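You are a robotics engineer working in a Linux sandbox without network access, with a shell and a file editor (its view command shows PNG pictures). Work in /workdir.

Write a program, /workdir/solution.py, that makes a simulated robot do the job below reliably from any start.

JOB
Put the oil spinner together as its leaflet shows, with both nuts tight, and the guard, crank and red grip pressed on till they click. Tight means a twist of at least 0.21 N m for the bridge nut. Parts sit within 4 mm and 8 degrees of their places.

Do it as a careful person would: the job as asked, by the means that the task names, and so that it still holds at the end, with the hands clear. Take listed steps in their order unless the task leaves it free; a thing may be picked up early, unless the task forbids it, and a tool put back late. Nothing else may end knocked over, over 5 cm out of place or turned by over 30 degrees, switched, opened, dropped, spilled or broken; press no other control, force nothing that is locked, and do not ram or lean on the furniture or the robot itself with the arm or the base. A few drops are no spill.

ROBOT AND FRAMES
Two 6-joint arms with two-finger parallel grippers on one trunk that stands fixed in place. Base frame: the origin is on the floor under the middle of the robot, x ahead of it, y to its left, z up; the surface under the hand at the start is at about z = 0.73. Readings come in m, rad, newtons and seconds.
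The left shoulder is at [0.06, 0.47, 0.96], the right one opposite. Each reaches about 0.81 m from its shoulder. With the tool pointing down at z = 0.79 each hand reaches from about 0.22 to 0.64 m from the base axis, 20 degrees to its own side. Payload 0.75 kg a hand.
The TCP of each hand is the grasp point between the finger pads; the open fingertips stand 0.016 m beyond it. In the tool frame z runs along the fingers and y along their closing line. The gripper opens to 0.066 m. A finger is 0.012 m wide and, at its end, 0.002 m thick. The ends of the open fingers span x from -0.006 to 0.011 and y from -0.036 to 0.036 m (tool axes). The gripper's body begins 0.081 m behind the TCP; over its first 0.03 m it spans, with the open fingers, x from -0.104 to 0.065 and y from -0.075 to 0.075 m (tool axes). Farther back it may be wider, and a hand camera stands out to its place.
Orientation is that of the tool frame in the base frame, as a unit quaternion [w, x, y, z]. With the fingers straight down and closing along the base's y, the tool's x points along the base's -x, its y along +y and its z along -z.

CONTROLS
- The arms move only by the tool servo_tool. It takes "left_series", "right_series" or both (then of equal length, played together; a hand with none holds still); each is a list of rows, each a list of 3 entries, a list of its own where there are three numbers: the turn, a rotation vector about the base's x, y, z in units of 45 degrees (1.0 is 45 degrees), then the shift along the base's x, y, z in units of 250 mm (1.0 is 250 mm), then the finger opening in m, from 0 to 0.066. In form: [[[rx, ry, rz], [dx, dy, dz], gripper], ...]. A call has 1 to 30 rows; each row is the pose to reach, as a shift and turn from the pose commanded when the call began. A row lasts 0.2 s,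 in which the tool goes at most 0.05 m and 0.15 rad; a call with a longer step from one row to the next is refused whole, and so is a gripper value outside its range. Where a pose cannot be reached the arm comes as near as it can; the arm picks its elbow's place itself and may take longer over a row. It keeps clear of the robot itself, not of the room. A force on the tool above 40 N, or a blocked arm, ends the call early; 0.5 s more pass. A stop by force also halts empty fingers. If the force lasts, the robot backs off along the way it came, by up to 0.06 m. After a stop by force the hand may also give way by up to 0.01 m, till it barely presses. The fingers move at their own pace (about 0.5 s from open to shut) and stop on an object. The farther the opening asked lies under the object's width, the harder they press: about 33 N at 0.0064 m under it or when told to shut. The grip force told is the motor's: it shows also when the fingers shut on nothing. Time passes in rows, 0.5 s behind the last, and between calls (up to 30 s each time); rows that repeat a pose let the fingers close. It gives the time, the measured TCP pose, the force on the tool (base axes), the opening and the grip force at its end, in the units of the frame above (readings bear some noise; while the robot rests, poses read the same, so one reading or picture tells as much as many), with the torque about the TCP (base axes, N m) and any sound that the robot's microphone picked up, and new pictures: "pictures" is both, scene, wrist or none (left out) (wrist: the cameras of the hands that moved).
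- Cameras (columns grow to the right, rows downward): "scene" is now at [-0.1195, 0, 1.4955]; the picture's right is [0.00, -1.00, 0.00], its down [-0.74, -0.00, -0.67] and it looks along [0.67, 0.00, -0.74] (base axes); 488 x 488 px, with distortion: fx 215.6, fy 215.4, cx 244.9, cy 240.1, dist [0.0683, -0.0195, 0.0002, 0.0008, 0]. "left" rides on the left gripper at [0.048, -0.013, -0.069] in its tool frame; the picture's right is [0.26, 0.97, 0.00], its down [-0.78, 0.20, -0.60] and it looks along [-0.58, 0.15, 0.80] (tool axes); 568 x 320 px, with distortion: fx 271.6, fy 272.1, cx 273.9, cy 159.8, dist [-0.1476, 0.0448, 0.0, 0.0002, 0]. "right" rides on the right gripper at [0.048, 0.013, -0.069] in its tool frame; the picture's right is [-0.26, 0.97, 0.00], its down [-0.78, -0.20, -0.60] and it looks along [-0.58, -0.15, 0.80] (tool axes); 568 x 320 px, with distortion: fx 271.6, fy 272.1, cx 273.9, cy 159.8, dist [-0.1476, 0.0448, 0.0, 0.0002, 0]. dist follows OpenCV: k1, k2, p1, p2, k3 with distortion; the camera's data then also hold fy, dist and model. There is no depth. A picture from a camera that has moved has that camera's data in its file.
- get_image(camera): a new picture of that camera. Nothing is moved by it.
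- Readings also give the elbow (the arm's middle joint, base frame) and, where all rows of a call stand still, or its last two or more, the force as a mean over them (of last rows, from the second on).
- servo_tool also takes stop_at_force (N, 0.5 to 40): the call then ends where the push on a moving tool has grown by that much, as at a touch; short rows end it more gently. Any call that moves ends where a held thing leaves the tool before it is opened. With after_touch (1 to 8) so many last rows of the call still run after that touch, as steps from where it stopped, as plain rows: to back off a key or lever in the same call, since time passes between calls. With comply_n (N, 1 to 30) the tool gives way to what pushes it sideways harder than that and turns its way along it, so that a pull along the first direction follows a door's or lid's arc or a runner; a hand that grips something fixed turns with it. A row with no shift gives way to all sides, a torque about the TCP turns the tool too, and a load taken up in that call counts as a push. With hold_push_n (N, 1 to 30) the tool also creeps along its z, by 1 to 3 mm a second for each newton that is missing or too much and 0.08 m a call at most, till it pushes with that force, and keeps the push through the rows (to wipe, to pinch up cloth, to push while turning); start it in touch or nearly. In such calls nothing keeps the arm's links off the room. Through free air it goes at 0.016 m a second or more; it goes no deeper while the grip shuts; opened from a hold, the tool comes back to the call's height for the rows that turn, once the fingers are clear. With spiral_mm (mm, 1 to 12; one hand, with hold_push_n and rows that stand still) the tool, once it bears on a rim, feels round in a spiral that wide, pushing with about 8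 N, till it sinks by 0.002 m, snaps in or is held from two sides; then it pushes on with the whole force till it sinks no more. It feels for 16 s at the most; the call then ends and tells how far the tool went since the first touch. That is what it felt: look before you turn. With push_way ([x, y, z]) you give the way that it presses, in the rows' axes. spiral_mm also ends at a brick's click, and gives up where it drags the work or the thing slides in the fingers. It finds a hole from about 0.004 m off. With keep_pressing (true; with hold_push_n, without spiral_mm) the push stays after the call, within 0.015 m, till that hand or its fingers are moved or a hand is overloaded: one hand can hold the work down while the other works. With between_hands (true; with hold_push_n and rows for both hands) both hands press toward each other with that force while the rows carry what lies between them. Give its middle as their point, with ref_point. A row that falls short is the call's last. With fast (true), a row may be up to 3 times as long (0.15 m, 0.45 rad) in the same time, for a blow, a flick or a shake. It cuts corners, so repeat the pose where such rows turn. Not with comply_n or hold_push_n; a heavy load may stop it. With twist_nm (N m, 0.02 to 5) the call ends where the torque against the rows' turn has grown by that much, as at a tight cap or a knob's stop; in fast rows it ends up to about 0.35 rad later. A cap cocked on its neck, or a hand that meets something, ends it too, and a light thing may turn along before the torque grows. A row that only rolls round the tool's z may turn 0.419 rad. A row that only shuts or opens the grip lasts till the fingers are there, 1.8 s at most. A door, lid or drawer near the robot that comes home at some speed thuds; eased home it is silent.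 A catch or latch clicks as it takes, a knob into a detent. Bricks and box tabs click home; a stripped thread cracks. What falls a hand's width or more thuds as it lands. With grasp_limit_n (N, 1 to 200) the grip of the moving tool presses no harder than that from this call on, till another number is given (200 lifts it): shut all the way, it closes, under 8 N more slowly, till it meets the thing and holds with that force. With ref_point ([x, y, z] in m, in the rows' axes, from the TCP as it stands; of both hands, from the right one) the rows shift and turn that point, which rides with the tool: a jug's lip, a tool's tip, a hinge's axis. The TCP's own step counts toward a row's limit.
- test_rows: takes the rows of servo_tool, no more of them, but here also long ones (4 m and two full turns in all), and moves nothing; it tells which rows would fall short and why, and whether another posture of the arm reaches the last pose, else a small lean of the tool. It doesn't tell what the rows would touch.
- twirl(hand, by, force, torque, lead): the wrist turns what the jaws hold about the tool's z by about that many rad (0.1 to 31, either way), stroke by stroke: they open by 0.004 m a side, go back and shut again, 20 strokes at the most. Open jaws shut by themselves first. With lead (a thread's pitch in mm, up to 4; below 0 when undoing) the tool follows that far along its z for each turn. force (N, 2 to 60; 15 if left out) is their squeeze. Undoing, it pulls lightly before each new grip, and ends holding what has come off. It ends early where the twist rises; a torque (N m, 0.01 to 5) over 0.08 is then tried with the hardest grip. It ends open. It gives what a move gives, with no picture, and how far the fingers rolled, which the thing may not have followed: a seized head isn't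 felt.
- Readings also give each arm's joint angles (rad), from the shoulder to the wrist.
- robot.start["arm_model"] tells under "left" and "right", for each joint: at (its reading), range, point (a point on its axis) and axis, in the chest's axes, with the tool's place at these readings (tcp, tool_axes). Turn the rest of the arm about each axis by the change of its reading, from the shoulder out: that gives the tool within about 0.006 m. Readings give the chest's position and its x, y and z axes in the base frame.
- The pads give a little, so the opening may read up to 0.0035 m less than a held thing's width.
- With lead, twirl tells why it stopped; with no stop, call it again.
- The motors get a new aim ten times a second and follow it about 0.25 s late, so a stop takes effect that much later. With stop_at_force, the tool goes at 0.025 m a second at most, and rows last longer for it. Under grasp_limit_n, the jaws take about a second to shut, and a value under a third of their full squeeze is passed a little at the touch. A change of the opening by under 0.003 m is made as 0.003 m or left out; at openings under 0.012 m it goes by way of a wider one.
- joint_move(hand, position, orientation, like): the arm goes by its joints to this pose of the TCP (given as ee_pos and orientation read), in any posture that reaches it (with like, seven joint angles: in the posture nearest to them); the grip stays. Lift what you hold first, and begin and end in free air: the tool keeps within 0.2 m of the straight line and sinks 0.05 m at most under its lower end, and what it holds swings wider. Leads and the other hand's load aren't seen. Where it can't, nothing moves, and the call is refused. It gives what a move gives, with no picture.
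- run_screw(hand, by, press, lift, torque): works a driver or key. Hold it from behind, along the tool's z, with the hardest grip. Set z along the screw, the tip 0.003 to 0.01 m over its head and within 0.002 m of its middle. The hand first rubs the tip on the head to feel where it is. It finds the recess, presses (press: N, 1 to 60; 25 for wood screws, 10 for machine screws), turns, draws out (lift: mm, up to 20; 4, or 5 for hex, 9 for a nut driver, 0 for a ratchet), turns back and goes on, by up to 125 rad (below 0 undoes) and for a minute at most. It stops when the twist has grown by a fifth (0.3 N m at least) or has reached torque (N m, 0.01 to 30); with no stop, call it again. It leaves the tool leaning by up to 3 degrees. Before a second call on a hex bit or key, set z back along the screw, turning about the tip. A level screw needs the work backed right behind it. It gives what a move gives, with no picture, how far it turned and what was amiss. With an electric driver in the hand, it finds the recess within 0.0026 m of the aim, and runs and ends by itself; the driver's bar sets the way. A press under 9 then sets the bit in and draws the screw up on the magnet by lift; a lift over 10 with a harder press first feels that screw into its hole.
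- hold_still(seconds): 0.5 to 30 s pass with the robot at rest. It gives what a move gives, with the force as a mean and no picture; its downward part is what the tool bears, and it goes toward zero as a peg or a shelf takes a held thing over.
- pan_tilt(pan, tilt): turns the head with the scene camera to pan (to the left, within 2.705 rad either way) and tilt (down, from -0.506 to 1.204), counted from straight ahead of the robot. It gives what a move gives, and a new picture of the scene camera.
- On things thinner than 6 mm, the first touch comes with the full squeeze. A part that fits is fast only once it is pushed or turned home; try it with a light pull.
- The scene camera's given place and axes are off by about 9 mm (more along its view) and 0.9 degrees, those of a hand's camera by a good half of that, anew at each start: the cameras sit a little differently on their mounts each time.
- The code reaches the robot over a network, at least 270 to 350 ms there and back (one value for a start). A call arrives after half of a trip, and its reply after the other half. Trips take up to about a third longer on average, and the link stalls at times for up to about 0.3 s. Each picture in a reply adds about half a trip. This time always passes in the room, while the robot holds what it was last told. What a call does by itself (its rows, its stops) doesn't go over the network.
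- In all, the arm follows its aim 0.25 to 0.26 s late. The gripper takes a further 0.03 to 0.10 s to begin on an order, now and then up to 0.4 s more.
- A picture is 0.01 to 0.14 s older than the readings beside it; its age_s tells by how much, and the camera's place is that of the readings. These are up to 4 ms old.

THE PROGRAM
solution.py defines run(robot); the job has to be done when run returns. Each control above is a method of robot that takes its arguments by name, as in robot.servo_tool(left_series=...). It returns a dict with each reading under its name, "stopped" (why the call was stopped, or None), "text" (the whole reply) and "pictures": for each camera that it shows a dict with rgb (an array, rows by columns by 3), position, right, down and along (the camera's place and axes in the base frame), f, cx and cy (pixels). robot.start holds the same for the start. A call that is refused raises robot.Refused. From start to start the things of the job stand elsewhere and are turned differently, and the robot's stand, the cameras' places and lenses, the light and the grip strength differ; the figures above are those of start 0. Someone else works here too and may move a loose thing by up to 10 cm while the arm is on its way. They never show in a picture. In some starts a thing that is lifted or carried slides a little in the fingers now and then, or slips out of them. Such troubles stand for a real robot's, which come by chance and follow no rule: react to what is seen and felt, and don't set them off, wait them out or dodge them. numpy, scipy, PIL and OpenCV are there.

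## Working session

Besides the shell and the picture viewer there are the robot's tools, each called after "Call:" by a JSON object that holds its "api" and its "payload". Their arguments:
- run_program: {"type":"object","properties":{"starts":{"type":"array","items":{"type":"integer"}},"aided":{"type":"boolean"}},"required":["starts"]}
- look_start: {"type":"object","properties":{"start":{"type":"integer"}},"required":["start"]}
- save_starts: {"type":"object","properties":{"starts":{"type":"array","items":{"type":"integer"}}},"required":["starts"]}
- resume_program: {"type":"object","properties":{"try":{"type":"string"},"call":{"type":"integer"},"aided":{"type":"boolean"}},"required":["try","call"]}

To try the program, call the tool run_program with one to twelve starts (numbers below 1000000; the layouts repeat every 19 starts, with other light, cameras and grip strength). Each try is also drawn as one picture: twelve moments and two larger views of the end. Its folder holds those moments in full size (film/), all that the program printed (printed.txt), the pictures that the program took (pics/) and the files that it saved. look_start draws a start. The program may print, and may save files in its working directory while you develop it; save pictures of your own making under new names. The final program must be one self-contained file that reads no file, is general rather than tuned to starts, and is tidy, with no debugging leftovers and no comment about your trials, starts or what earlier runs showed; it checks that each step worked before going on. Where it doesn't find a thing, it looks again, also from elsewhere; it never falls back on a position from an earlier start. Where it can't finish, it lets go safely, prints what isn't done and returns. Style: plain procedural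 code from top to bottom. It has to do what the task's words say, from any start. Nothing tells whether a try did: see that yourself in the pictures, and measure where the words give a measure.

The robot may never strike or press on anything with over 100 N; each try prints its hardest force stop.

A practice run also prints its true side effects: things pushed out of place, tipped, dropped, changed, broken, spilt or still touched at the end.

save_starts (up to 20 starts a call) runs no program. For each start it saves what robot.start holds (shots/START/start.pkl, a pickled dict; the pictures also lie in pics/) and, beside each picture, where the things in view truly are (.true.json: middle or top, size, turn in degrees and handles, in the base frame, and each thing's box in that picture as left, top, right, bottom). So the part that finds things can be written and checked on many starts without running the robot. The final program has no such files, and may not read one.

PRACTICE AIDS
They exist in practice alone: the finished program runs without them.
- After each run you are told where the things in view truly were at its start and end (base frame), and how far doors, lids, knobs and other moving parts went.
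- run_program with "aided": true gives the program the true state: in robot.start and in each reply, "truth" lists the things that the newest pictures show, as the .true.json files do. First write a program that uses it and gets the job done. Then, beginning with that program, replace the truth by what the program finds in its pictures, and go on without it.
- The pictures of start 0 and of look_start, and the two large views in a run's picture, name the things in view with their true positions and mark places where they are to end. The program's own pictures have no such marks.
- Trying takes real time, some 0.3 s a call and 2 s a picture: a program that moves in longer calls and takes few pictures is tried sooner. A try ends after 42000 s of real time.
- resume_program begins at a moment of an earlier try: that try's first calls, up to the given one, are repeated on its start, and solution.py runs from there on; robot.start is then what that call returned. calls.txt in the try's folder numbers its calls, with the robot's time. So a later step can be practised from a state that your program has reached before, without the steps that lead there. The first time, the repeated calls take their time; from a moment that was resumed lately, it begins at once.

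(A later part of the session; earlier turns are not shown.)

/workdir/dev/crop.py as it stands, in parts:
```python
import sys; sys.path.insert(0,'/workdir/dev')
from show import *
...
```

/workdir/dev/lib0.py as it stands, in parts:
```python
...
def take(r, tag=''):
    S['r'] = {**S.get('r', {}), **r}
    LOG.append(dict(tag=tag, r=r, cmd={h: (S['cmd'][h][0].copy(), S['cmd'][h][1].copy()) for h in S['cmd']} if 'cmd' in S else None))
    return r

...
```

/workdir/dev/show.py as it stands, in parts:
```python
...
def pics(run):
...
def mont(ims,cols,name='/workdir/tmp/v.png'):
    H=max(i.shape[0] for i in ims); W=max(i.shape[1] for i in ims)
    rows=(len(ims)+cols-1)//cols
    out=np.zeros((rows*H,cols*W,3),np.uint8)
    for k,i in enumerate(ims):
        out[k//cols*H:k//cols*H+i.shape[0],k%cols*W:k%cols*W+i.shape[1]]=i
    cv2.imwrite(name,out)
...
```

View /workdir/tmp/v.png

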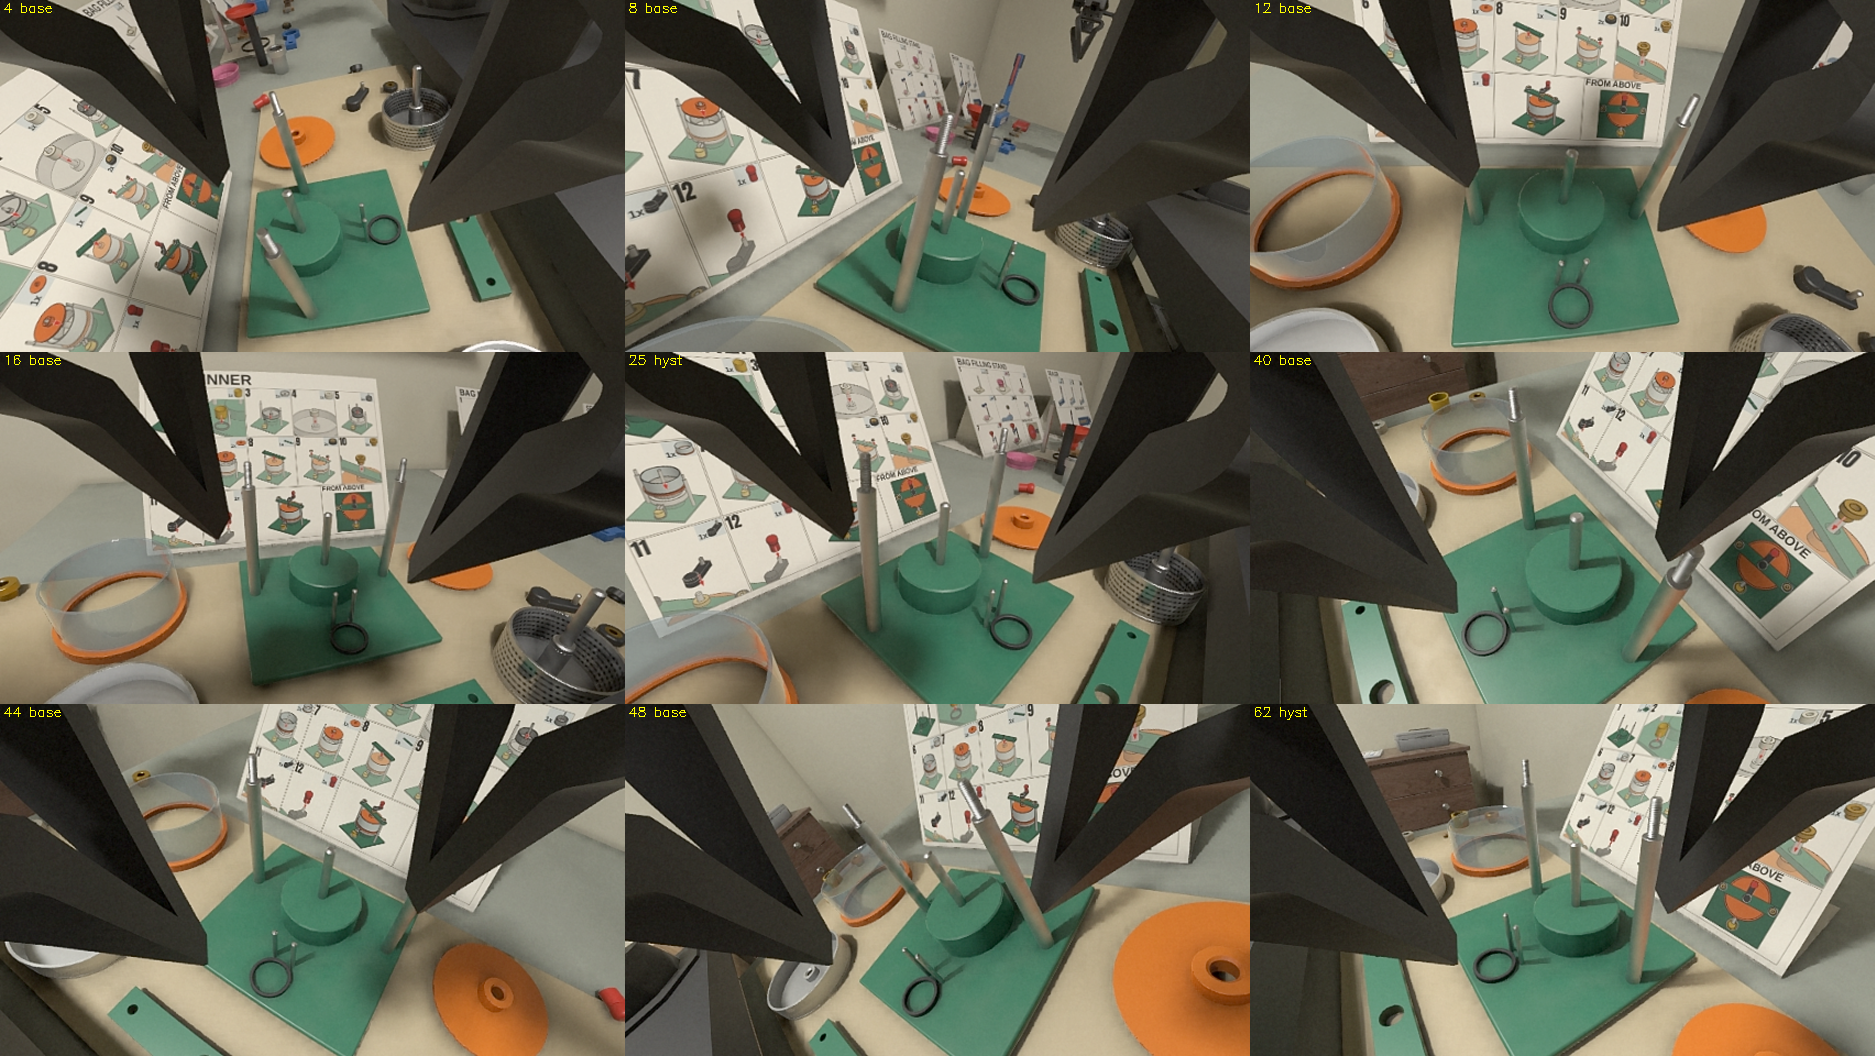

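```bash
cd /workdir; mkdir -p src; cat > src/a_math.py <<'E'
"""Puts the oil spinner together with two soft arms, guided by the hand cameras.

Every part has a small solid model. The models' outlines are fitted to the pictures,
which gives the places of the parts, of the base and of the hands themselves.
"""
import cv2
import numpy as np
from scipy.spatial.transform import Rotation

MM = 0.001
DEG = np.pi / 180
UP = np.array([0.0, 0.0, 1.0])
HANDS = ('left', 'right')
OTHER = {'left': 'right', 'right': 'left'}


# ---------------------------------------------------------------- frames

def unit(v):
    return v / np.maximum(np.linalg.norm(v, axis=-1, keepdims=True), 1e-12)


def rot(vector):
    return cv2.Rodrigues(np.array(vector, float))[0]


def rotvec(matrix):
    return Rotation.from_matrix(matrix[:3, :3]).as_rotvec()


def frame(place=(0, 0, 0), turn=(0, 0, 0)):
    """A 4 x 4 pose from a place and a rotation (vector or matrix)."""
    pose = np.eye(4)
    pose[:3, :3] = turn if np.ndim(turn) == 2 else rot(turn)
    pose[:3, 3] = place
    return pose


def about_x(angle):
    return frame(turn=(angle, 0, 0))


def about_y(angle):
    return frame(turn=(0, angle, 0))


def about_z(angle):
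    return frame(turn=(0, 0, angle))


def inverse(pose):
    return frame(-pose[:3, :3].T @ pose[:3, 3], pose[:3, :3].T)


def carry(pose, points):
    return np.asarray(points) @ pose[:3, :3].T + pose[:3, 3]


def nudged(pose, shift=(0, 0, 0), turn=(0, 0, 0), pivot=None):
    """The pose turned about a pivot (its own origin if none) and shifted, in the outer frame's axes."""
    pivot = pose[:3, 3] if pivot is None else pivot
    matrix = rot(turn)
    return frame(pivot + matrix @ (pose[:3, 3] - pivot) + shift, matrix @ pose[:3, :3])


def raised(pose, height):
    return frame(pose[:3, 3] + UP * height, pose[:3, :3])


def turn_onto(a, b):
    """The shortest rotation vector that takes direction a to direction b."""
    axis = np.cross(a, b)
    return unit(axis + [1e-12, 0, 0]) * np.arctan2(np.linalg.norm(axis), np.dot(a, b))


def bearing_of(v):
    return np.arctan2(v[1], v[0])


def wrapped(angle):
    return (angle + np.pi) % (2 * np.pi) - np.pi

E
cat > src/b_solids.py <<'E'

# ---------------------------------------------------------------- solid models

FACES = np.array([[0, 3, 2, 1], [4, 5, 6, 7], [0, 1, 5, 4], [1, 2, 6, 5], [2, 3, 7, 6], [3, 0, 4, 7]])
BLOCK_EDGES = [(0, 1, 0, 2), (1, 2, 0, 3), (2, 3, 0, 4), (3, 0, 0, 5), (4, 5, 1, 2), (5, 6, 1, 3),
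               (6, 7, 1, 4), (7, 4, 1, 5), (0, 4, 5, 2), (1, 5, 2, 3), (2, 6, 3, 4), (3, 7, 4, 5)]


def lathe(colour, profile, x=0.0, y=0.0, kind='solid'):
    """A round solid from its (radius, height) corners in mm, counter-clockwise."""
    corners = np.array(profile, float) * MM
    step = np.roll(corners, -1, 0) - corners
    return {'colour': colour, 'kind': kind, 'corners': corners, 'at': np.array([x, y, 0]) * MM,
            'normals': unit(np.stack([step[:, 1], -step[:, 0]], 1))}


def tube(colour, inner, outer, low, high, x=0.0, y=0.0, bevel=0.0, kind='solid'):
    top = [(outer, high - bevel), (outer - bevel, high)] if bevel else [(outer, high)]
    return lathe(colour, [(inner, low), (outer, low)] + top + [(inner, high)], x, y, kind)


def block(colour, bottom, low, high, top=None):
    """A six-sided solid between two rectangles (x0, x1, y0, y1), in mm."""
    points = np.array([(r[i], r[j], z) for r, z in ((bottom, low), (top or bottom, high))
                       for i, j in ((0, 2), (1, 2), (1, 3), (0, 3))], float) * MM
    quads = points[FACES]
    normals = unit(np.cross(quads[:, 2] - quads[:, 0], quads[:, 3] - quads[:, 1]))
    return {'colour': colour, 'kind': 'solid', 'points': points, 'normals': normals,
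            'offsets': np.sum(normals * quads[:, 0], 1)}


def along(a, b, gap):
    count = max(1, int(np.linalg.norm(b - a) / gap))
    return a + np.outer((np.arange(count) + 0.5) / count, b - a)


def block_outline(solid, eye, gap):
    front = solid['normals'] @ eye > solid['offsets']
    for i, j, f, g in BLOCK_EDGES:
        if front[f] != front[g]:
            a, b = solid['points'][i], solid['points'][j]
            yield (along(a, b, gap), unit(b - a), solid['normals'][f if front[f] else g],
                   solid['normals'][f] + solid['normals'][g], 1.0)


def lathe_outline(solid, eye, gap):
    corners, normals, at = solid['corners'], solid['normals'], solid['at']
    eye = eye - at
    for i, (r, z) in enumerate(corners):
        before, after = normals[i - 1], normals[i]
        bend = np.arctan2(before[0] * after[1] - before[1] * after[0], before @ after)
        if solid['kind'] == 'hole' and r > corners[0, 0]:
            continue
        if r > 0 and bend > 0.01:
            count = max(8, int(2 * np.pi * r / gap))
            angle = np.arange(count) * 2 * np.pi / count
            out = np.stack([np.cos(angle), np.sin(angle), 0 * angle], 1)
            points = out * r + UP * z
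            n0, n1 = out * before[0] + UP * before[1], out * after[0] + UP * after[1]
            f0, f1 = np.sum(n0 * (eye - points), 1) > 0, np.sum(n1 * (eye - points), 1) > 0
            weight = np.where(f0 != f1, 1.0, 0.4 * (f0 & (bend > 1.2)))
            keep = weight > 0
            yield ((points + at)[keep], np.cross(UP, out)[keep], (n0 * f0[:, None] + n1 * f1[:, None])[keep],
                   (n0 + n1)[keep], weight[keep])
        r1, z1 = corners[(i + 1) % len(corners)]
        if after[0] > 0.3 and abs(z1 - z) > 0.6 * gap:
            cosine = (after[0] * r + after[1] * (z - eye[2])) / (after[0] * np.hypot(eye[0], eye[1]) + 1e-12)
            for side in (-1, 1) if abs(cosine) < 1 else ():
                angle = bearing_of(eye) + side * np.arccos(cosine)
                out = np.array([np.cos(angle), np.sin(angle), 0])
                a, b, normal = at + out * r + UP * z, at + out * r1 + UP * z1, out * after[0] + UP * after[1]
                yield along(a, b, gap), unit(b - a), normal, normal, 1.0


def outline(model, eye, gap):
    """Rows of point, tangent, facing normal, outward direction, weight and colour along a model's edges."""
    rows = [np.zeros((0, 14))]
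    for solid in model:
        for points, tangent, facing, outward, weight in (
                block_outline if 'points' in solid else lathe_outline)(solid, eye, gap):
            part = np.empty((len(points), 14))
            part[:, :3], part[:, 3:6], part[:, 6:9], part[:, 9:12] = points, tangent, facing, outward
            part[:, 12], part[:, 13] = weight, COLOURS.index(solid['colour'])
            rows.append(part)
    return np.concatenate(rows)


def hidden_by(model, points, eye):
    """Which of the points the model hides from the eye (all in the model's frame)."""
    hidden = np.zeros(len(points), bool)
    ray = eye - points + 1e-9
    for solid in model:
        if solid['kind'] != 'solid':
            continue
        if 'points' in solid:
            speed = ray @ solid['normals'].T
            t = (solid['offsets'] - points @ solid['normals'].T) / speed
            hidden |= np.where(speed < 0, t, 0).max(1).clip(0) < np.where(speed > 0, t, 1).min(1).clip(None, 1)
            continue
        p = points - solid['at']
        a, b, c = (ray[:, :2] ** 2).sum(1), (ray[:, :2] * p[:, :2]).sum(1), (p[:, :2] ** 2).sum(1)
        for (r0, z0), (r1, z1) in zip(solid['corners'], np.roll(solid['corners'], -1, 0)):
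            if z0 == z1:
                t = (z0 - p[:, 2]) / ray[:, 2]
                square = a * t * t + 2 * b * t + c
                hidden |= (t > 0) & (t < 1) & ((square - r0 * r0) * (square - r1 * r1) < 0)
            elif r0 + r1 > 0:
                slope = (r1 - r0) / (z1 - z0)
                u, v = r0 + slope * (p[:, 2] - z0), slope * ray[:, 2]
                qa, qb = a - v * v, b - u * v
                disc = qb * qb - qa * (c - u * u)
                for sign in (-1, 1):
                    t = (sign * np.sqrt(np.abs(disc)) - qb) / qa
                    z = p[:, 2] + t * ray[:, 2]
                    hidden |= (disc > 0) & (t > 0) & (t < 1) & ((z - z0) * (z - z1) < 0)
    return hidden

E
cat > src/d_vision.py <<'E'

# ---------------------------------------------------------------- fitting models to pictures

def project(view, points):
    """Pixels of points given in the camera's frame."""
    k1, k2, p1, p2, k3 = view['dist']
    depth = np.maximum(points[..., 2], 1e-4)
    x, y = np.clip(points[..., 0] / depth, -1.8, 1.8), np.clip(points[..., 1] / depth, -1.8, 1.8)
    r2 = x * x + y * y
    gain = 1 + r2 * (k1 + r2 * (k2 + r2 * k3))
    return np.stack([x * gain + 2 * p1 * x * y + p2 * (r2 + 2 * x * x),
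                     y * gain + p1 * (r2 + 2 * y * y) + 2 * p2 * x * y], -1) * view['focal'] + view['centre']


def ramp(value, low, high):
    return np.clip((value - low) / (high - low), 0, 1)


def colour_maps(image):
    """How well each pixel suits each of COLOURS, from 0 to 1."""
    hue, sat, val = cv2.split(cv2.cvtColor(cv2.GaussianBlur(image, (0, 0), 0.8) + 2, cv2.COLOR_RGB2HSV))
    hue = np.where(hue > 300, hue - 360, hue)
    maps = {'grey': ramp(sat, 0.6, 0.4),
            'green': ramp(hue, 100, 125) * ramp(hue, 195, 175) * ramp(sat, 0.2, 0.35),
            'orange': ramp(hue, 8, 15) * ramp(hue, 38, 32) * ramp(sat, 0.5, 0.65),
            'yellow': ramp(hue, 28, 35) * ramp(hue, 70, 58) * ramp(sat, 0.55, 0.72),
            'red': ramp(hue, -20, -10) * ramp(hue, 16, 10) * ramp(sat, 0.5, 0.65),
            'black': ramp(val, 90, 50) * ramp(sat, 0.7, 0.5),
            'white': ramp(sat, 0.35, 0.22) * ramp(val, 50, 100)}
    return np.stack([maps[name] for name in COLOURS]).astype(np.float32)


def new_view(picture):
    image = picture['rgb'].astype(np.float32)
    return {'image': image, 'colours': colour_maps(image), 'maps': {}, 'open': np.ones(image.shape[:2], bool),
            'focal': np.array([picture['f'], picture.get('fy', picture['f'])]),
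            'centre': np.array([picture['cx'], picture['cy']]), 'dist': picture.get('dist', np.zeros(5))}


def search_maps(view, spread):
    """Edge strength in eight directions, then the colour maps, smeared over about 'spread' pixels."""
    if 'edges' not in view:
        soft = cv2.GaussianBlur(np.log(view['image'] + 20), (0, 0), 0.7)
        gx, gy = cv2.Sobel(soft, -1, 1, 0) / 8, cv2.Sobel(soft, -1, 0, 1) / 8
        xx, xy, yy = (gx * gx).sum(2), (gx * gy).sum(2), (gy * gy).sum(2)
        slope = [np.sqrt(np.abs(xx * np.cos(a) ** 2 + xy * np.sin(2 * a) + yy * np.sin(a) ** 2)).astype(np.float32)
                 for a in np.arange(8) * np.pi / 8]
        across = [np.maximum(slope[i] - 1.5 * slope[i - 4] - 0.005, 0) for i in range(8)]
        view['edges'] = [g / (g + 0.04) for g in across]
    if spread not in view['maps']:
        disc = cv2.getStructuringElement(cv2.MORPH_ELLIPSE, (2 * int(spread * 0.7) + 1,) * 2)
        edges = [cv2.GaussianBlur(cv2.dilate(e, disc), (0, 0), spread * 0.6) for e in view['edges']]
        edges = [e - 0.7 * cv2.blur(e, (int(6 * spread) + 9,) * 2) for e in edges]
        view['maps'][spread] = np.stack(edges + [cv2.GaussianBlur(c, (0, 0), spread * 0.6) for c in view['colours']])
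    return view['maps'][spread]


def visible_edges(items, poses, gap_px):
    """For each item (view, model, weight) the edge points that its picture should show."""
    found = []
    for (view, model, weight), pose in zip(items, poses):
        eye = inverse(pose)[:3, 3]
        rows = outline(model if weight else [], eye, gap_px * max(np.linalg.norm(eye), 0.07) / view['focal'][0])
        points = carry(pose, rows[:, :3])
        pixel = project(view, points)
        height, width = view['open'].shape
        keep = (points[:, 2] > 0.02) & (pixel > 4).all(1) & (pixel < (width - 5, height - 5)).all(1)
        keep[keep] = view['open'][pixel[keep, 1].astype(int), pixel[keep, 0].astype(int)]
        lifted = carry(pose, rows[:, :3] + rows[:, 6:9] * 0.3 * MM)
        for (other_view, other, _), other_pose in zip(items, poses):
            if other_view is view and keep.any():
                back = inverse(other_pose)
                keep[keep] = ~hidden_by(other, carry(back, lifted[keep]), back[:3, 3])
        rows, points, pixel = rows[keep], points[keep], pixel[keep]
        tangent = project(view, points + rows[:, 3:6] @ pose[:3, :3].T * 1e-4) - pixel
        outward = project(view, points + rows[:, 9:12] @ pose[:3, :3].T * 1e-4) - pixel
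        normal = unit(tangent)[:, ::-1] * (1, -1)
        normal *= np.where(np.sum(normal * outward, 1) < 0, -1, 1)[:, None]
        length = np.linalg.norm(tangent, axis=1) * points[:, 2] / (1e-4 * view['focal'][0])
        found.append({'points': rows[:, :3], 'pixel': pixel, 'normal': normal, 'colour': rows[:, 13].astype(int),
                      'weight': weight * rows[:, 12] * np.minimum(length, 1)})
    return found


def with_slopes(items, poses_of, x, gap_px):
    """The visible edges at x, each with the change of its pixel for a change of x."""
    found = visible_edges(items, poses_of(x), gap_px)
    varied = [poses_of(x + step) for step in np.eye(len(x)) * 0.01]
    for k, edges in enumerate(found):
        edges['slope'] = np.stack([project(items[k][0], carry(poses[k], edges['points'])) - edges['pixel']
                                   for poses in varied], 2) / 0.01
    return found


def coarse_fit(items, poses_of, x, spreads):
    """Random search, ever narrower, for the x at which edges and colours suit the pictures best."""
    random = np.random.default_rng(0)
    scatter = np.eye(len(x)) * 1.2
    for spread in spreads:
        found, origin = with_slopes(items, poses_of, x, 6), x
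        total = sum(edges['weight'].sum() for edges in found) + 1e-9
        for _ in range(2):
            tries = x + random.standard_normal((900, len(x))) @ scatter.T
            tries[0] = x
            score = -0.002 * (tries ** 2).sum(1)
            for (view, _, _), edges in zip(items, found):
                if not len(edges['pixel']):
                    continue
                maps = search_maps(view, spread)
                height, width = maps.shape[1:]
                shift = (tries - origin).T.astype(np.float32)
                u, v = [edges['pixel'][:, k, None].astype(np.float32) + 0.5
                        + edges['slope'][:, k].astype(np.float32) @ shift for k in (0, 1)]
                direction = np.round(np.arctan2(*edges['normal'].T[::-1]) / (np.pi / 8)).astype(int) % 8
                for layer, side, gain in ((direction, 0, 1.0), (8 + edges['colour'], -1, 0.5),
                                          (8 + edges['colour'], 1, -0.3)):
                    step = (edges['normal'] * side * (1.5 + 0.5 * spread)).astype(np.float32)
                    index = (np.clip(u + step[:, :1], 0, width - 1).astype(np.int32) + width * (
                        np.clip(v + step[:, 1:], 0, height - 1).astype(np.int32) + height * layer[:, None]))
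                    score += gain * edges['weight'] @ maps.take(index) / total
            best = tries[np.argsort(-score)[:30]]
            x = best[:6].mean(0)
            scatter = np.linalg.cholesky(0.8 * (best - x).T @ (best - x) / 30 + 0.2 * scatter @ scatter.T)
    return x


def nearest_edges(view, edges, reach):
    """Along each edge point's normal: the offset to the likeliest edge in the picture, and its clearness."""
    half = int(2.5 * reach) + 3
    steps = np.arange(-half, half + 0.1, 0.5)
    line = edges['pixel'][:, None] + edges['normal'][:, None] * steps[:, None]
    tangent = (edges['normal'][:, ::-1] * (1, -1))[:, None]
    strip = sum(cv2.remap(view['image'], (line + tangent * k).astype(np.float32), None, cv2.INTER_CUBIC,
                          borderMode=cv2.BORDER_REPLICATE) for k in (-1.2, 0, 1.2)) / 3
    change = strip[:, 3:] - strip[:, :-3]
    slope = np.sqrt((change ** 2).sum(2) + 3 * ((change - change.mean(2, keepdims=True)) ** 2).sum(2))
    left, mid, right = slope[:, :-2], slope[:, 1:-1], slope[:, 2:]
    offset = steps[2:-3] + 0.25 + np.clip(0.25 * (right - left) / np.maximum(2 * mid - left - right, 1e-6), -0.3, 0.3)
    floor = 5 + 0.08 * strip[:, 2:-3].mean(2)
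    clear = mid ** 2 / (mid ** 2 + floor ** 2) * ((mid >= left) & (mid > right))
    pick = np.argmax(clear * mid ** 0.5 * np.exp(-0.5 * (offset / reach) ** 2), 1)[:, None]
    return np.take_along_axis(offset, pick, 1)[:, 0], np.take_along_axis(clear, pick, 1)[:, 0]


def fit(items, poses_of, size, spreads=(6, 3, 1.5), start=None):
    """Finds the x (in units of its expected scatter) for which the items' outlines lie on the pictures' edges.

    poses_of(x) gives each item's pose in its camera's frame. Returns x, its covariance and, for each item,
    how much outline is in view, the share of it that lies on an edge and the share that has its colour.
    """
    x = coarse_fit(items, poses_of, np.zeros(size) if start is None else start, spreads)
    for reach in (2.5, 2.0, 1.5, 1.2, 1.2, 1.2):
        normal_matrix, pull, marks = np.eye(size), -x, []
        for (view, _, _), edges in zip(items, with_slopes(items, poses_of, x, 3)):
            amount = edges['weight'].sum()
            if amount < 1:
                marks.append({'amount': 0.0, 'edge': 0.0, 'colour': 0.0})
                continue
            offset, clear = nearest_edges(view, edges, reach)
            rows = np.einsum('ij,ijk->ik', edges['normal'], edges['slope'])
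            weight = edges['weight'] * clear / (1 + (offset / (0.7 * reach)) ** 2) ** 2
            normal_matrix = normal_matrix + rows.T @ (rows * weight[:, None])
            pull = pull + rows.T @ (weight * offset)
            u, v = np.round(edges['pixel'] - 2 * edges['normal']).astype(int).T
            marks.append({'amount': amount, 'edge': edges['weight'] @ (clear * np.exp(-0.5 * offset ** 2)) / amount,
                          'colour': edges['weight'] @ view['colours'][edges['colour'], v, u] / amount})
        x = x + np.linalg.solve(normal_matrix, pull)
    return x, np.linalg.inv(normal_matrix), marks

E
cat > dev/dv.py <<'E'
import sys,pickle,glob,time,json
sys.path.insert(0,'/workdir/dev')
from show import pics,mont,prep
COLOURS=('grey','green','orange','yellow','red','black','white')
for f in ('a_math','b_solids','d_vision'): exec(open(f'/workdir/src/{f}.py').read())
np.set_printoptions(precision=3,suppress=True,linewidth=200)
def cam_pose(p):
    U,_,Vt=np.linalg.svd(np.stack([p['right'],p['down'],p['along']],1)); return frame(p['position'],U@Vt)
def overlay(view,items,poses,s=2,label='',crop=None,flip=True,gap=3):
    im=view['image'][...,::-1]; im=(255*(im/255.)**0.75).astype(np.uint8)
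    im=cv2.resize(im,None,fx=s,fy=s,interpolation=cv2.INTER_CUBIC)
    cols=[(255,0,255),(255,255,0),(0,255,0),(0,0,255),(255,0,0),(0,255,255)]
    for k,(it,e) in enumerate(zip(items,visible_edges(items,poses,gap))):
        if it[0] is not view: continue
        for p in e['pixel']:
            q=(p+0.5)*s-0.5
            cv2.circle(im,(int(q[0]*16),int(q[1]*16)),12,cols[k%6],-1,cv2.LINE_AA,4)
    if crop is not None:
        c,r=crop; H,W=view['open'].shape
        x0=int(np.clip(c[0]-r,0,max(0,W-2*r))); y0=int(np.clip(c[1]-r,0,max(0,H-2*r)))
        im=im[int(y0*s):int((y0+2*r)*s),int(x0*s):int((x0+2*r)*s)]
    if flip: im=im[::-1,::-1]
    im=im.copy(); cv2.putText(im,label,(3,12),0,0.45,(0,255,255),1)
    return im
def mount0(h):
    s=1 if h=='left' else -1
    t=np.array([0.05*np.cos(15*DEG),-s*0.05*np.sin(15*DEG),-0.0695])*[0.99,0.98,1]
    al=unit(np.array([-0.578,s*0.153,0.8015])); ri=unit(np.cross(al,[0,0,1.])); ri*=np.sign(ri[1])
    return frame(t,np.stack([ri,np.cross(al,ri),al],1))
def finger_model(g,op):
    o=op/2/MM+g['y0']
    return [block('black',(g['xc'],g['xd'],o+g['yb'],o+g['t1']),-25,g['zt'],(g['xa'],g['xb'],o,o+g['t0'])),
            block('black',(g['xc'],g['xd'],-o-g['t1'],-o-g['yb']),-25,g['zt'],(g['xa'],g['xb'],-o-g['t0'],-o))]
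E
cat > tmp/t.py <<'E'
exec(open('dev/dv.py').read())
P=pics(5)
g=dict(xa=-1.5,xb=6.5,xc=-14,xd=17,t0=2,t1=14,zt=16,y0=0,yb=0)
ims=[]
for i in (3,6,9,10,13,16):
    p=P[i]; h=p['cam']; v=new_view(p['p'])
    items=[(v,finger_model(g,p['r'][h+'_opening']),1)]
    ims.append(overlay(v,items,[inverse(mount0(h))],1.1,str(i)))
mont(ims,3)
E
python3 tmp/t.py
```

```text
(no output)
```

View /workdir/tmp/v.png

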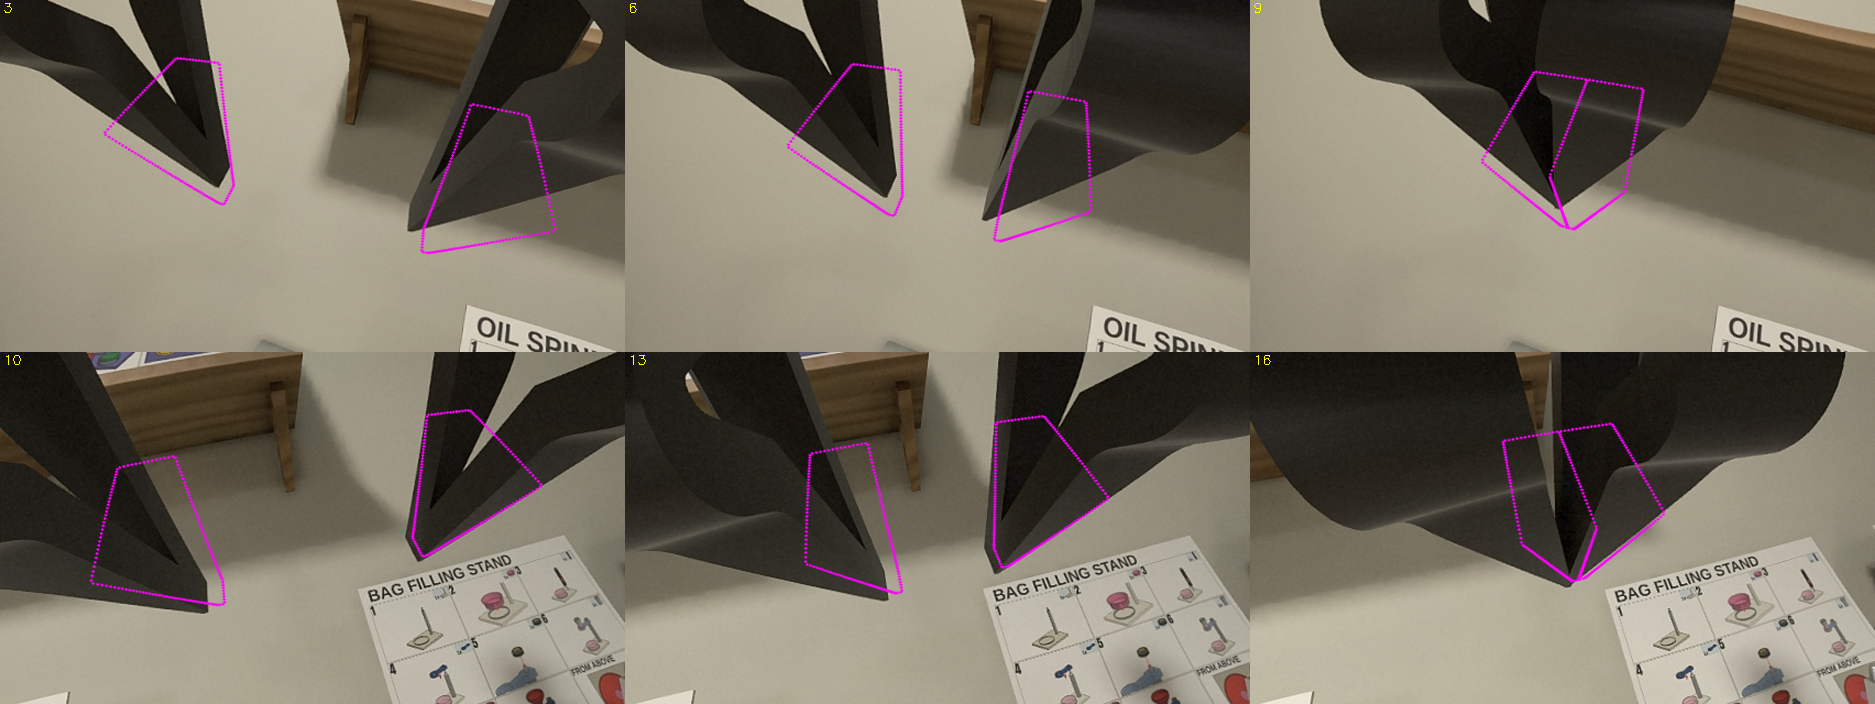

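```bash
cd /workdir; python3 - <<'E'
s=open('src/b_solids.py').read()
s=s.replace("""def block(colour, bottom, low, high, top=None):""","""def block(colour, bottom, low, high, top=None, edges=BLOCK_EDGES):""")
s=s.replace("""'offsets': np.sum(normals * quads[:, 0], 1)}""","""'offsets': np.sum(normals * quads[:, 0], 1), 'edges': edges}""")
s=s.replace("for i, j, f, g in BLOCK_EDGES:","for i, j, f, g in solid['edges']:")
open('src/b_solids.py','w').write(s)
E
cat >> dev/dv.py <<'E'
from scipy.spatial import cKDTree
def finger_model(g,op):
    o=op/2/MM+g['y0']
    return [block('black',(g['xc'],g['xd'],o+g['yb'],o+g['t1']),-22,g['zt'],(g['xa'],g['xb'],o,o+g['t0']),BLOCK_EDGES[4:]),
            block('black',(g['xc'],g['xd'],-o-g['t1'],-o-g['yb']),-22,g['zt'],(g['xa'],g['xb'],-o-g['t0'],-o),BLOCK_EDGES[4:])]
def calibrate(g,free,obs,X,reaches=(4,3,2.5,2,1.5,1.2,1.2,1.2),gs=3.0,quiet=False):
    """obs: dict(view, model=fn(g), pose=fn(x), key, occ=[(model,posefn)]) ; X[key] = x"""
    keys=list(X); off={}; n=len(free)
    for k in keys: off[k]=n; n+=len(X[k])
    g0=dict(g)
    for reach in reaches:
        H=np.eye(n); b=np.zeros(n)
        for i,f in enumerate(free): H[i,i]=1/gs**2; b[i]=-(g[f]-g0[f])/gs**2
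        for k in keys: b[off[k]:off[k]+len(X[k])]=-X[k]
        sc=[]
        for o in obs:
            v=o['view']; x=X[o['key']]; occ=o.get('occ',[])
            items=[(v,o['model'](g),1)]+[(v,m,0) for m,_ in occ]
            e=with_slopes(items,lambda x:[o['pose'](x)]+[pf(x) for _,pf in occ],x,3)[0]
            if len(e['pixel'])<5: sc.append(0); continue
            pose=o['pose'](x); eye=inverse(pose)[:3,3]; gap=3*max(np.linalg.norm(eye),0.07)/v['focal'][0]
            J=np.zeros((len(e['pixel']),len(free)))
            for i,f in enumerate(free):
                g2=dict(g); g2[f]+=1e-4
                pts=outline(o['model'](g2),eye,gap)[:,:3]
                d,ix=cKDTree(pts).query(e['points'])
                J[:,i]=np.where(d<1e-6,np.sum((project(v,carry(pose,pts[ix]))-e['pixel'])*e['normal'],1)/1e-4,0)
            offs,clear=nearest_edges(v,e,reach)
            rows=np.hstack([J,np.einsum('ij,ijk->ik',e['normal'],e['slope'])])
            w=e['weight']*clear/(1+(offs/(0.7*reach))**2)**2
            idx=np.r_[np.arange(len(free)),off[o['key']]+np.arange(len(x))]
            H[np.ix_(idx,idx)]+=rows.T@(rows*w[:,None]); b[idx]+=rows.T@(w*offs)
            sc.append(e['weight']@(clear*np.exp(-.5*offs**2))/e['weight'].sum())
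        d=np.linalg.solve(H,b)
        for i,f in enumerate(free): g[f]+=d[i]
        for k in keys: X[k]=X[k]+d[off[k]:off[k]+len(X[k])]
    sd=np.sqrt(np.diag(np.linalg.inv(H)))
    if not quiet: print(', '.join(f"{f}={g[f]:.2f}({sd[i]:.2f})" for i,f in enumerate(free))); print(np.round(sc,2))
    return sc
E
cat > tmp/t.py <<'E'
exec(open('dev/dv.py').read())
P=pics(5)
g=dict(xa=-1.5,xb=6.5,xc=-14,xd=18,t0=1.5,t1=14,zt=16,y0=0,yb=0)
obs=[];X={}
def mk(p,h,op,key):
    M=mount0(h)
    obs.append(dict(view=new_view(p),model=lambda g:finger_model(g,op),pose=lambda x:inverse(nudged(M,x[:3]*0.003,x[3:]*0.006)),key=key))
for i in list(range(3,9))+list(range(10,16)):
    p=P[i]; mk(p['p'],p['cam'],p['r'][p['cam']+'_opening'],(0,p['cam']))
for s in range(1,19):
    d=pickle.load(open(f'shots/{s}/start.pkl','rb'))
    for h in HANDS: mk(d['pictures'][h],h,d[h+'_opening'],(s,h))
for rnd in range(2):
    t=time.time()
    for key in {o['key']:0 for o in obs}:
        oo=[o for o in obs if o['key']==key]
        X[key],C,m=fit([(o['view'],o['model'](g),1) for o in oo],lambda x:[o['pose'](x) for o in oo],6,(10,6,3,1.5))
    print(time.time()-t)
    calibrate(g,list(g),obs,X)
A=np.array(list(X.values()))*[3,3,3,.344,.344,.344]
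print(A[:4]); print(A[::2].mean(0),A[1::2].mean(0),A.std(0),np.abs(A).max(0))
mont([overlay(o['view'],[(o['view'],o['model'](g),1)],[o['pose'](X[o['key']])],2,'',((284,150),140)) for o in [obs[i] for i in (0,4,7,10,14,21)]],3)
E
python3 tmp/t.py
```

```text
7.933384656906128
xa=-1.61(0.48), xb=8.27(0.47), xc=-12.29(0.50), xd=15.96(0.48), t0=1.74(0.11), t1=17.90(0.30), zt=15.47(0.50), y0=0.07(0.05), yb=1.90(0.09)
[0.86 0.85 0.81 0.77 0.78 0.76 0.9  0.87 0.81 0.76 0.71 0.68 0.86 0.89 0.89 0.83 0.61 0.83 0.9  0.87 0.84 0.84 0.87 0.83 0.65 0.87 0.89 0.81 0.86 0.87 0.77 0.68 0.91 0.85 0.81 0.8  0.86 0.84 0.86
 0.86 0.9  0.86 0.87 0.86 0.86 0.86 0.87 0.66]
1.230339765548706
xa=-1.51(0.47), xb=8.47(0.47), xc=-14.49(0.50), xd=16.04(0.48), t0=1.82(0.10), t1=17.87(0.28), zt=15.05(0.49), y0=0.03(0.04), yb=3.58(0.07)
[0.97 0.95 0.95 0.95 0.93 0.95 0.98 0.99 0.99 0.98 0.97 0.96 0.98 0.98 0.97 0.92 0.87 0.92 0.96 0.96 0.96 0.93 0.94 0.94 0.94 0.93 0.95 0.9  0.95 0.94 0.91 0.97 0.98 0.97 0.92 0.88 0.95 0.94 0.97
 0.95 0.96 0.97 0.97 0.95 0.94 0.97 0.94 0.87]
[[ 7.725 -4.973 -1.979  0.     0.457  0.279]
 [-0.699 -4.142  2.169 -0.072 -0.193  0.099]
 [ 2.685 -2.128 -0.219  0.149  0.252 -0.203]
 [-5.006  1.407 -1.539 -0.206 -0.237  0.273]]
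[ 0.428 -0.932 -0.208  0.023  0.036 -0.134] [-0.333  0.678  0.178  0.002 -0.028  0.059] [4.286 3.285 4.585 0.288 0.273 0.351] [12.1    9.886 13.194  0.977  0.589  0.694]
```

View /workdir/tmp/v.png

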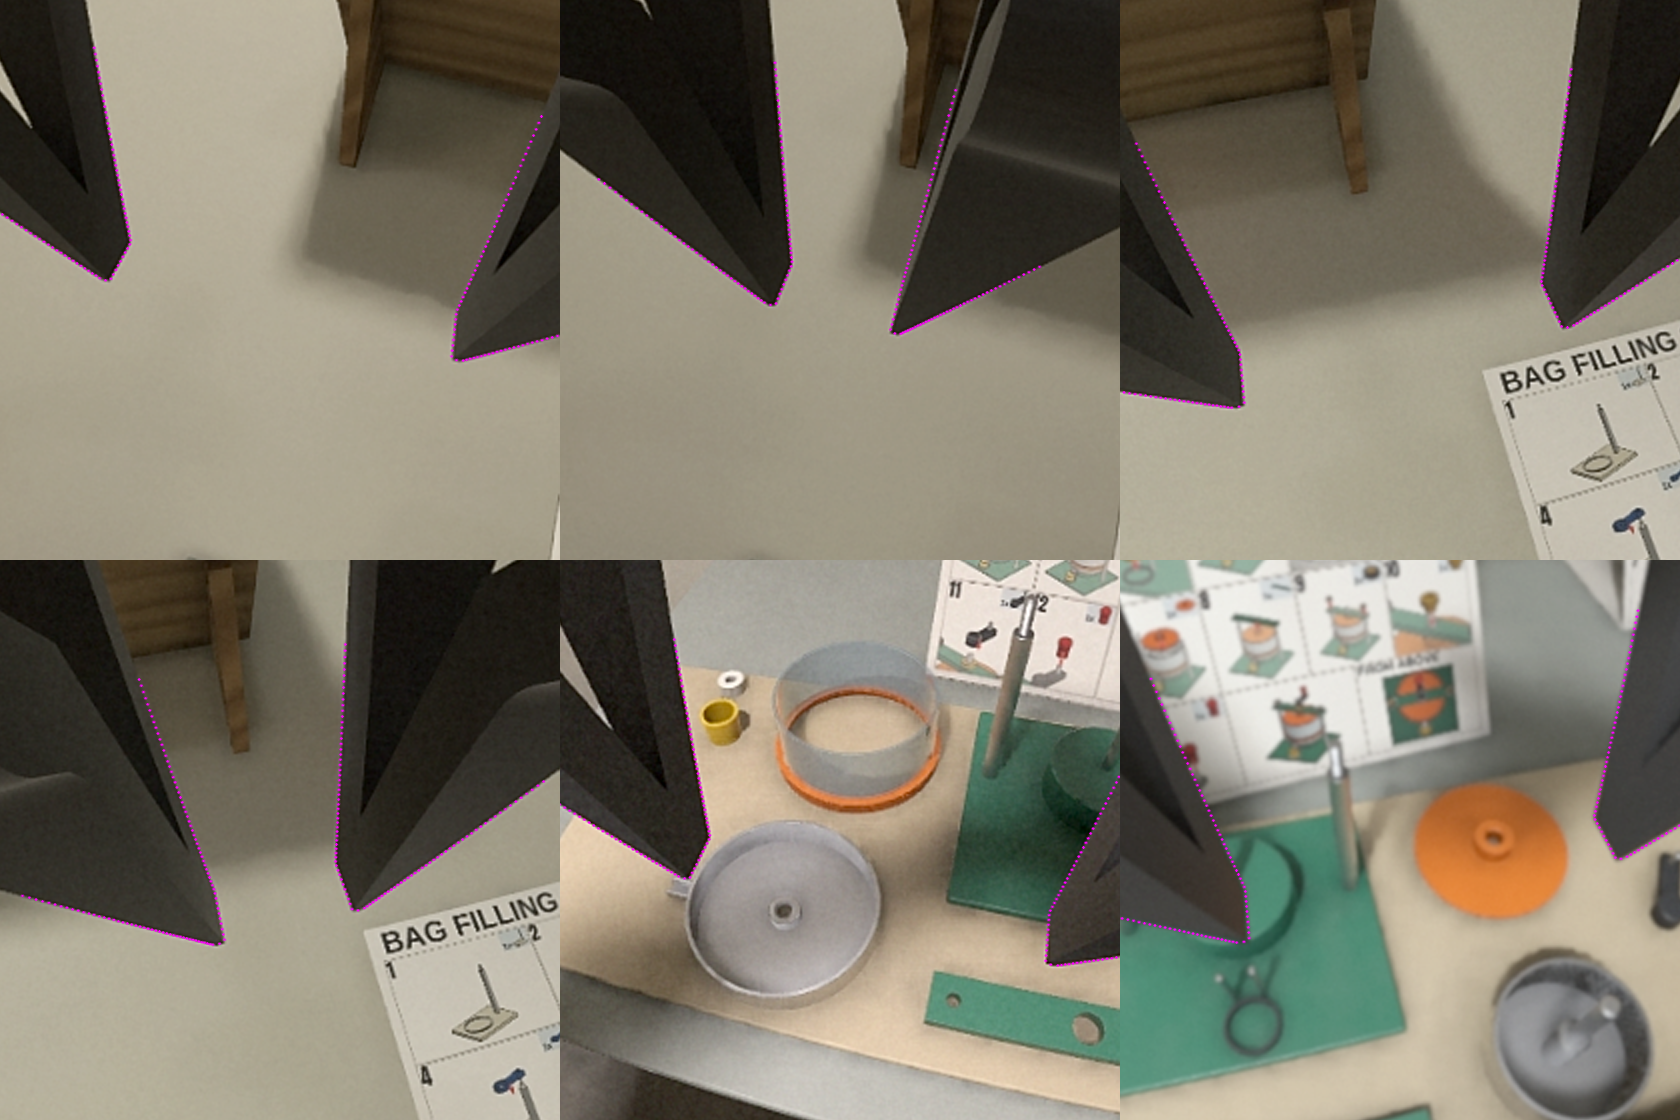

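```bash
cd /workdir; cat >> dev/dv.py <<'E'
GF=dict(xa=-1.5,xb=8.5,xc=-14.5,xd=16,t0=1.8,t1=17.9,zt=15.3,y0=0,yb=3.6)
def finger_mask(view,M,op):
    o=op/2/MM
    secs=[(15.3,-1.5,8.5,0,1.8),(-22,-14.5,16,3.6,17.9),(-36,-20,20,4,21),(-46,-27,27,4,22),(-60,-27,27,4,22)]
    m=np.zeros(view['open'].shape,np.uint8)
    for s in (1,-1):
        q=np.array([[(x,s*(o+y),z) for x in (x0,x1) for y in (y0,y1)] for z,x0,x1,y0,y1 in secs])*MM
        for a,b in zip(q,q[1:]):
            for t in np.arange(4)/4:
                pts=np.vstack([a+(b-a)*t,a+(b-a)*(t+.25)])
                cv2.fillConvexPoly(m,cv2.convexHull(project(view,carry(inverse(M),pts)).astype(np.int32)),1)
    view['open']=cv2.dilate(m,np.ones((7,7),np.uint8))==0
def mount_of(ps,h):
    M=mount0(h); pose=lambda x:nudged(M,x[:3]*0.004,x[3:]*0.005)
    items=[(new_view(p['p']),finger_model(GF,p['r'][h+'_opening']),1) for p in ps]
    x,C,m=fit(items,lambda x:[inverse(pose(x))]*len(ps),6,(10,6,3,1.5))
    return pose(x)
def base_model(g):
    m=[block('green',(g['x0'],g['x0']+199,-105,105),0,g['pl']),
       tube('green',0,g['pr'],g['pl'],g['ph'],bevel=1.2),
       tube('grey',0,g['sr'],g['ph'],g['sh'],bevel=2),
       tube('black',g['ri'],g['ro'],g['pl'],g['rh'],g['rx'])]
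    for s in (1,-1):
        m+=[tube('grey',0,g['tr'],g['pl'],g['th'],0,s*g['ty']),tube('grey',0,g['ur'],g['th'],g['uh'],0,s*g['ty'],bevel=1.5),
            tube('grey',0,g['nr'],g['pl'],g['nh'],g['nx'],s*g['ny'],bevel=1.2)]
    return m
E
cat > tmp/t.py <<'E'
exec(open('dev/dv.py').read())
g=dict(x0=-134,pl=8,pr=42,ph=40,sr=5,sh=100,ri=18.5,ro=22,rh=14,rx=-100,tr=6.5,th=152,ty=88,ur=4,uh=178,nr=2.5,nh=52,nx=-76,ny=11)
P=pics(6)
obs=[];X={}
W=frame((0.443,0.02,0.738))
for h in HANDS:
    ps=[p for p in P if p['cam']==h and p['tag']=='base']
    M=mount_of(ps[:4],h); print(M[:3,3]-mount0(h)[:3,3])
    for i,p in enumerate(ps):
        v=new_view(p['p']); finger_mask(v,M,0.066)
        C=cam_pose(p['p'])@inverse(mount0(h))@M
        obs.append(dict(view=v,model=base_model,pose=lambda x,C=C:inverse(nudged(C,x[:3]*0.008,x[3:]*0.04))@W,key=(h,i)))
t=time.time()
for o in obs: X[o['key']]=coarse_fit([(o['view'],base_model(g),1)],lambda x:[o['pose'](x)],np.zeros(6),(10,6,3,1.5))
print(time.time()-t)
calibrate(g,list(g),obs,X)
for o in obs: X[o['key']]=coarse_fit([(o['view'],base_model(g),1)],lambda x:[o['pose'](x)],np.zeros(6),(10,6,3,1.5))
calibrate(g,list(g),obs,X)
ims=[]
for i in (1,5,9,13,24,32):
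    o=obs[i]; o['view']['image'][~o['view']['open']]+=(0,0,40)
    ims.append(overlay(o['view'],[(o['view'],o['model'](g),1)],[o['pose'](X[o['key']])],2,'',((284,130),140)))
mont(ims,3)
E
python3 tmp/t.py
```

```text
[ 0.008 -0.005 -0.002]
[-0.001 -0.004  0.003]
8.935744047164917
x0=-124.51(0.06), pl=2.64(0.20), pr=44.62(0.05), ph=36.14(0.19), sr=4.88(0.04), sh=99.00(0.32), ri=18.34(0.06), ro=20.65(0.06), rh=5.66(0.18), rx=-96.27(0.08), tr=6.90(0.02), th=144.66(0.20), ty=88.35(0.06), ur=3.65(0.04), uh=170.97(0.22), nr=1.02(0.05), nh=48.68(0.30), nx=-72.59(0.07), ny=10.63(0.09)
[0.83 0.87 0.82 0.81 0.83 0.82 0.84 0.84 0.88 0.82 0.84 0.83 0.86 0.85 0.84 0.83 0.83 0.83 0.87 0.81 0.82 0.81 0.82 0.85 0.83 0.84 0.84 0.84 0.84 0.82 0.82 0.85 0.81 0.82 0.81 0.84 0.82 0.83 0.83
 0.83 0.84 0.82 0.84 0.84]
x0=-124.45(0.06), pl=2.19(0.20), pr=44.65(0.06), ph=35.63(0.19), sr=4.87(0.04), sh=100.02(0.30), ri=17.76(0.06), ro=20.22(0.06), rh=3.18(0.18), rx=-97.74(0.08), tr=6.90(0.02), th=143.91(0.20), ty=88.37(0.06), ur=3.65(0.04), uh=170.29(0.22), nr=0.02(0.04), nh=49.50(0.71), nx=-71.56(0.06), ny=10.55(0.12)
[0.85 0.86 0.82 0.82 0.85 0.83 0.86 0.84 0.89 0.82 0.86 0.86 0.87 0.82 0.84 0.85 0.82 0.86 0.87 0.81 0.84 0.84 0.85 0.87 0.84 0.86 0.87 0.87 0.87 0.85 0.83 0.86 0.83 0.84 0.83 0.86 0.83 0.85 0.83
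 0.86 0.85 0.84 0.86 0.86]
```

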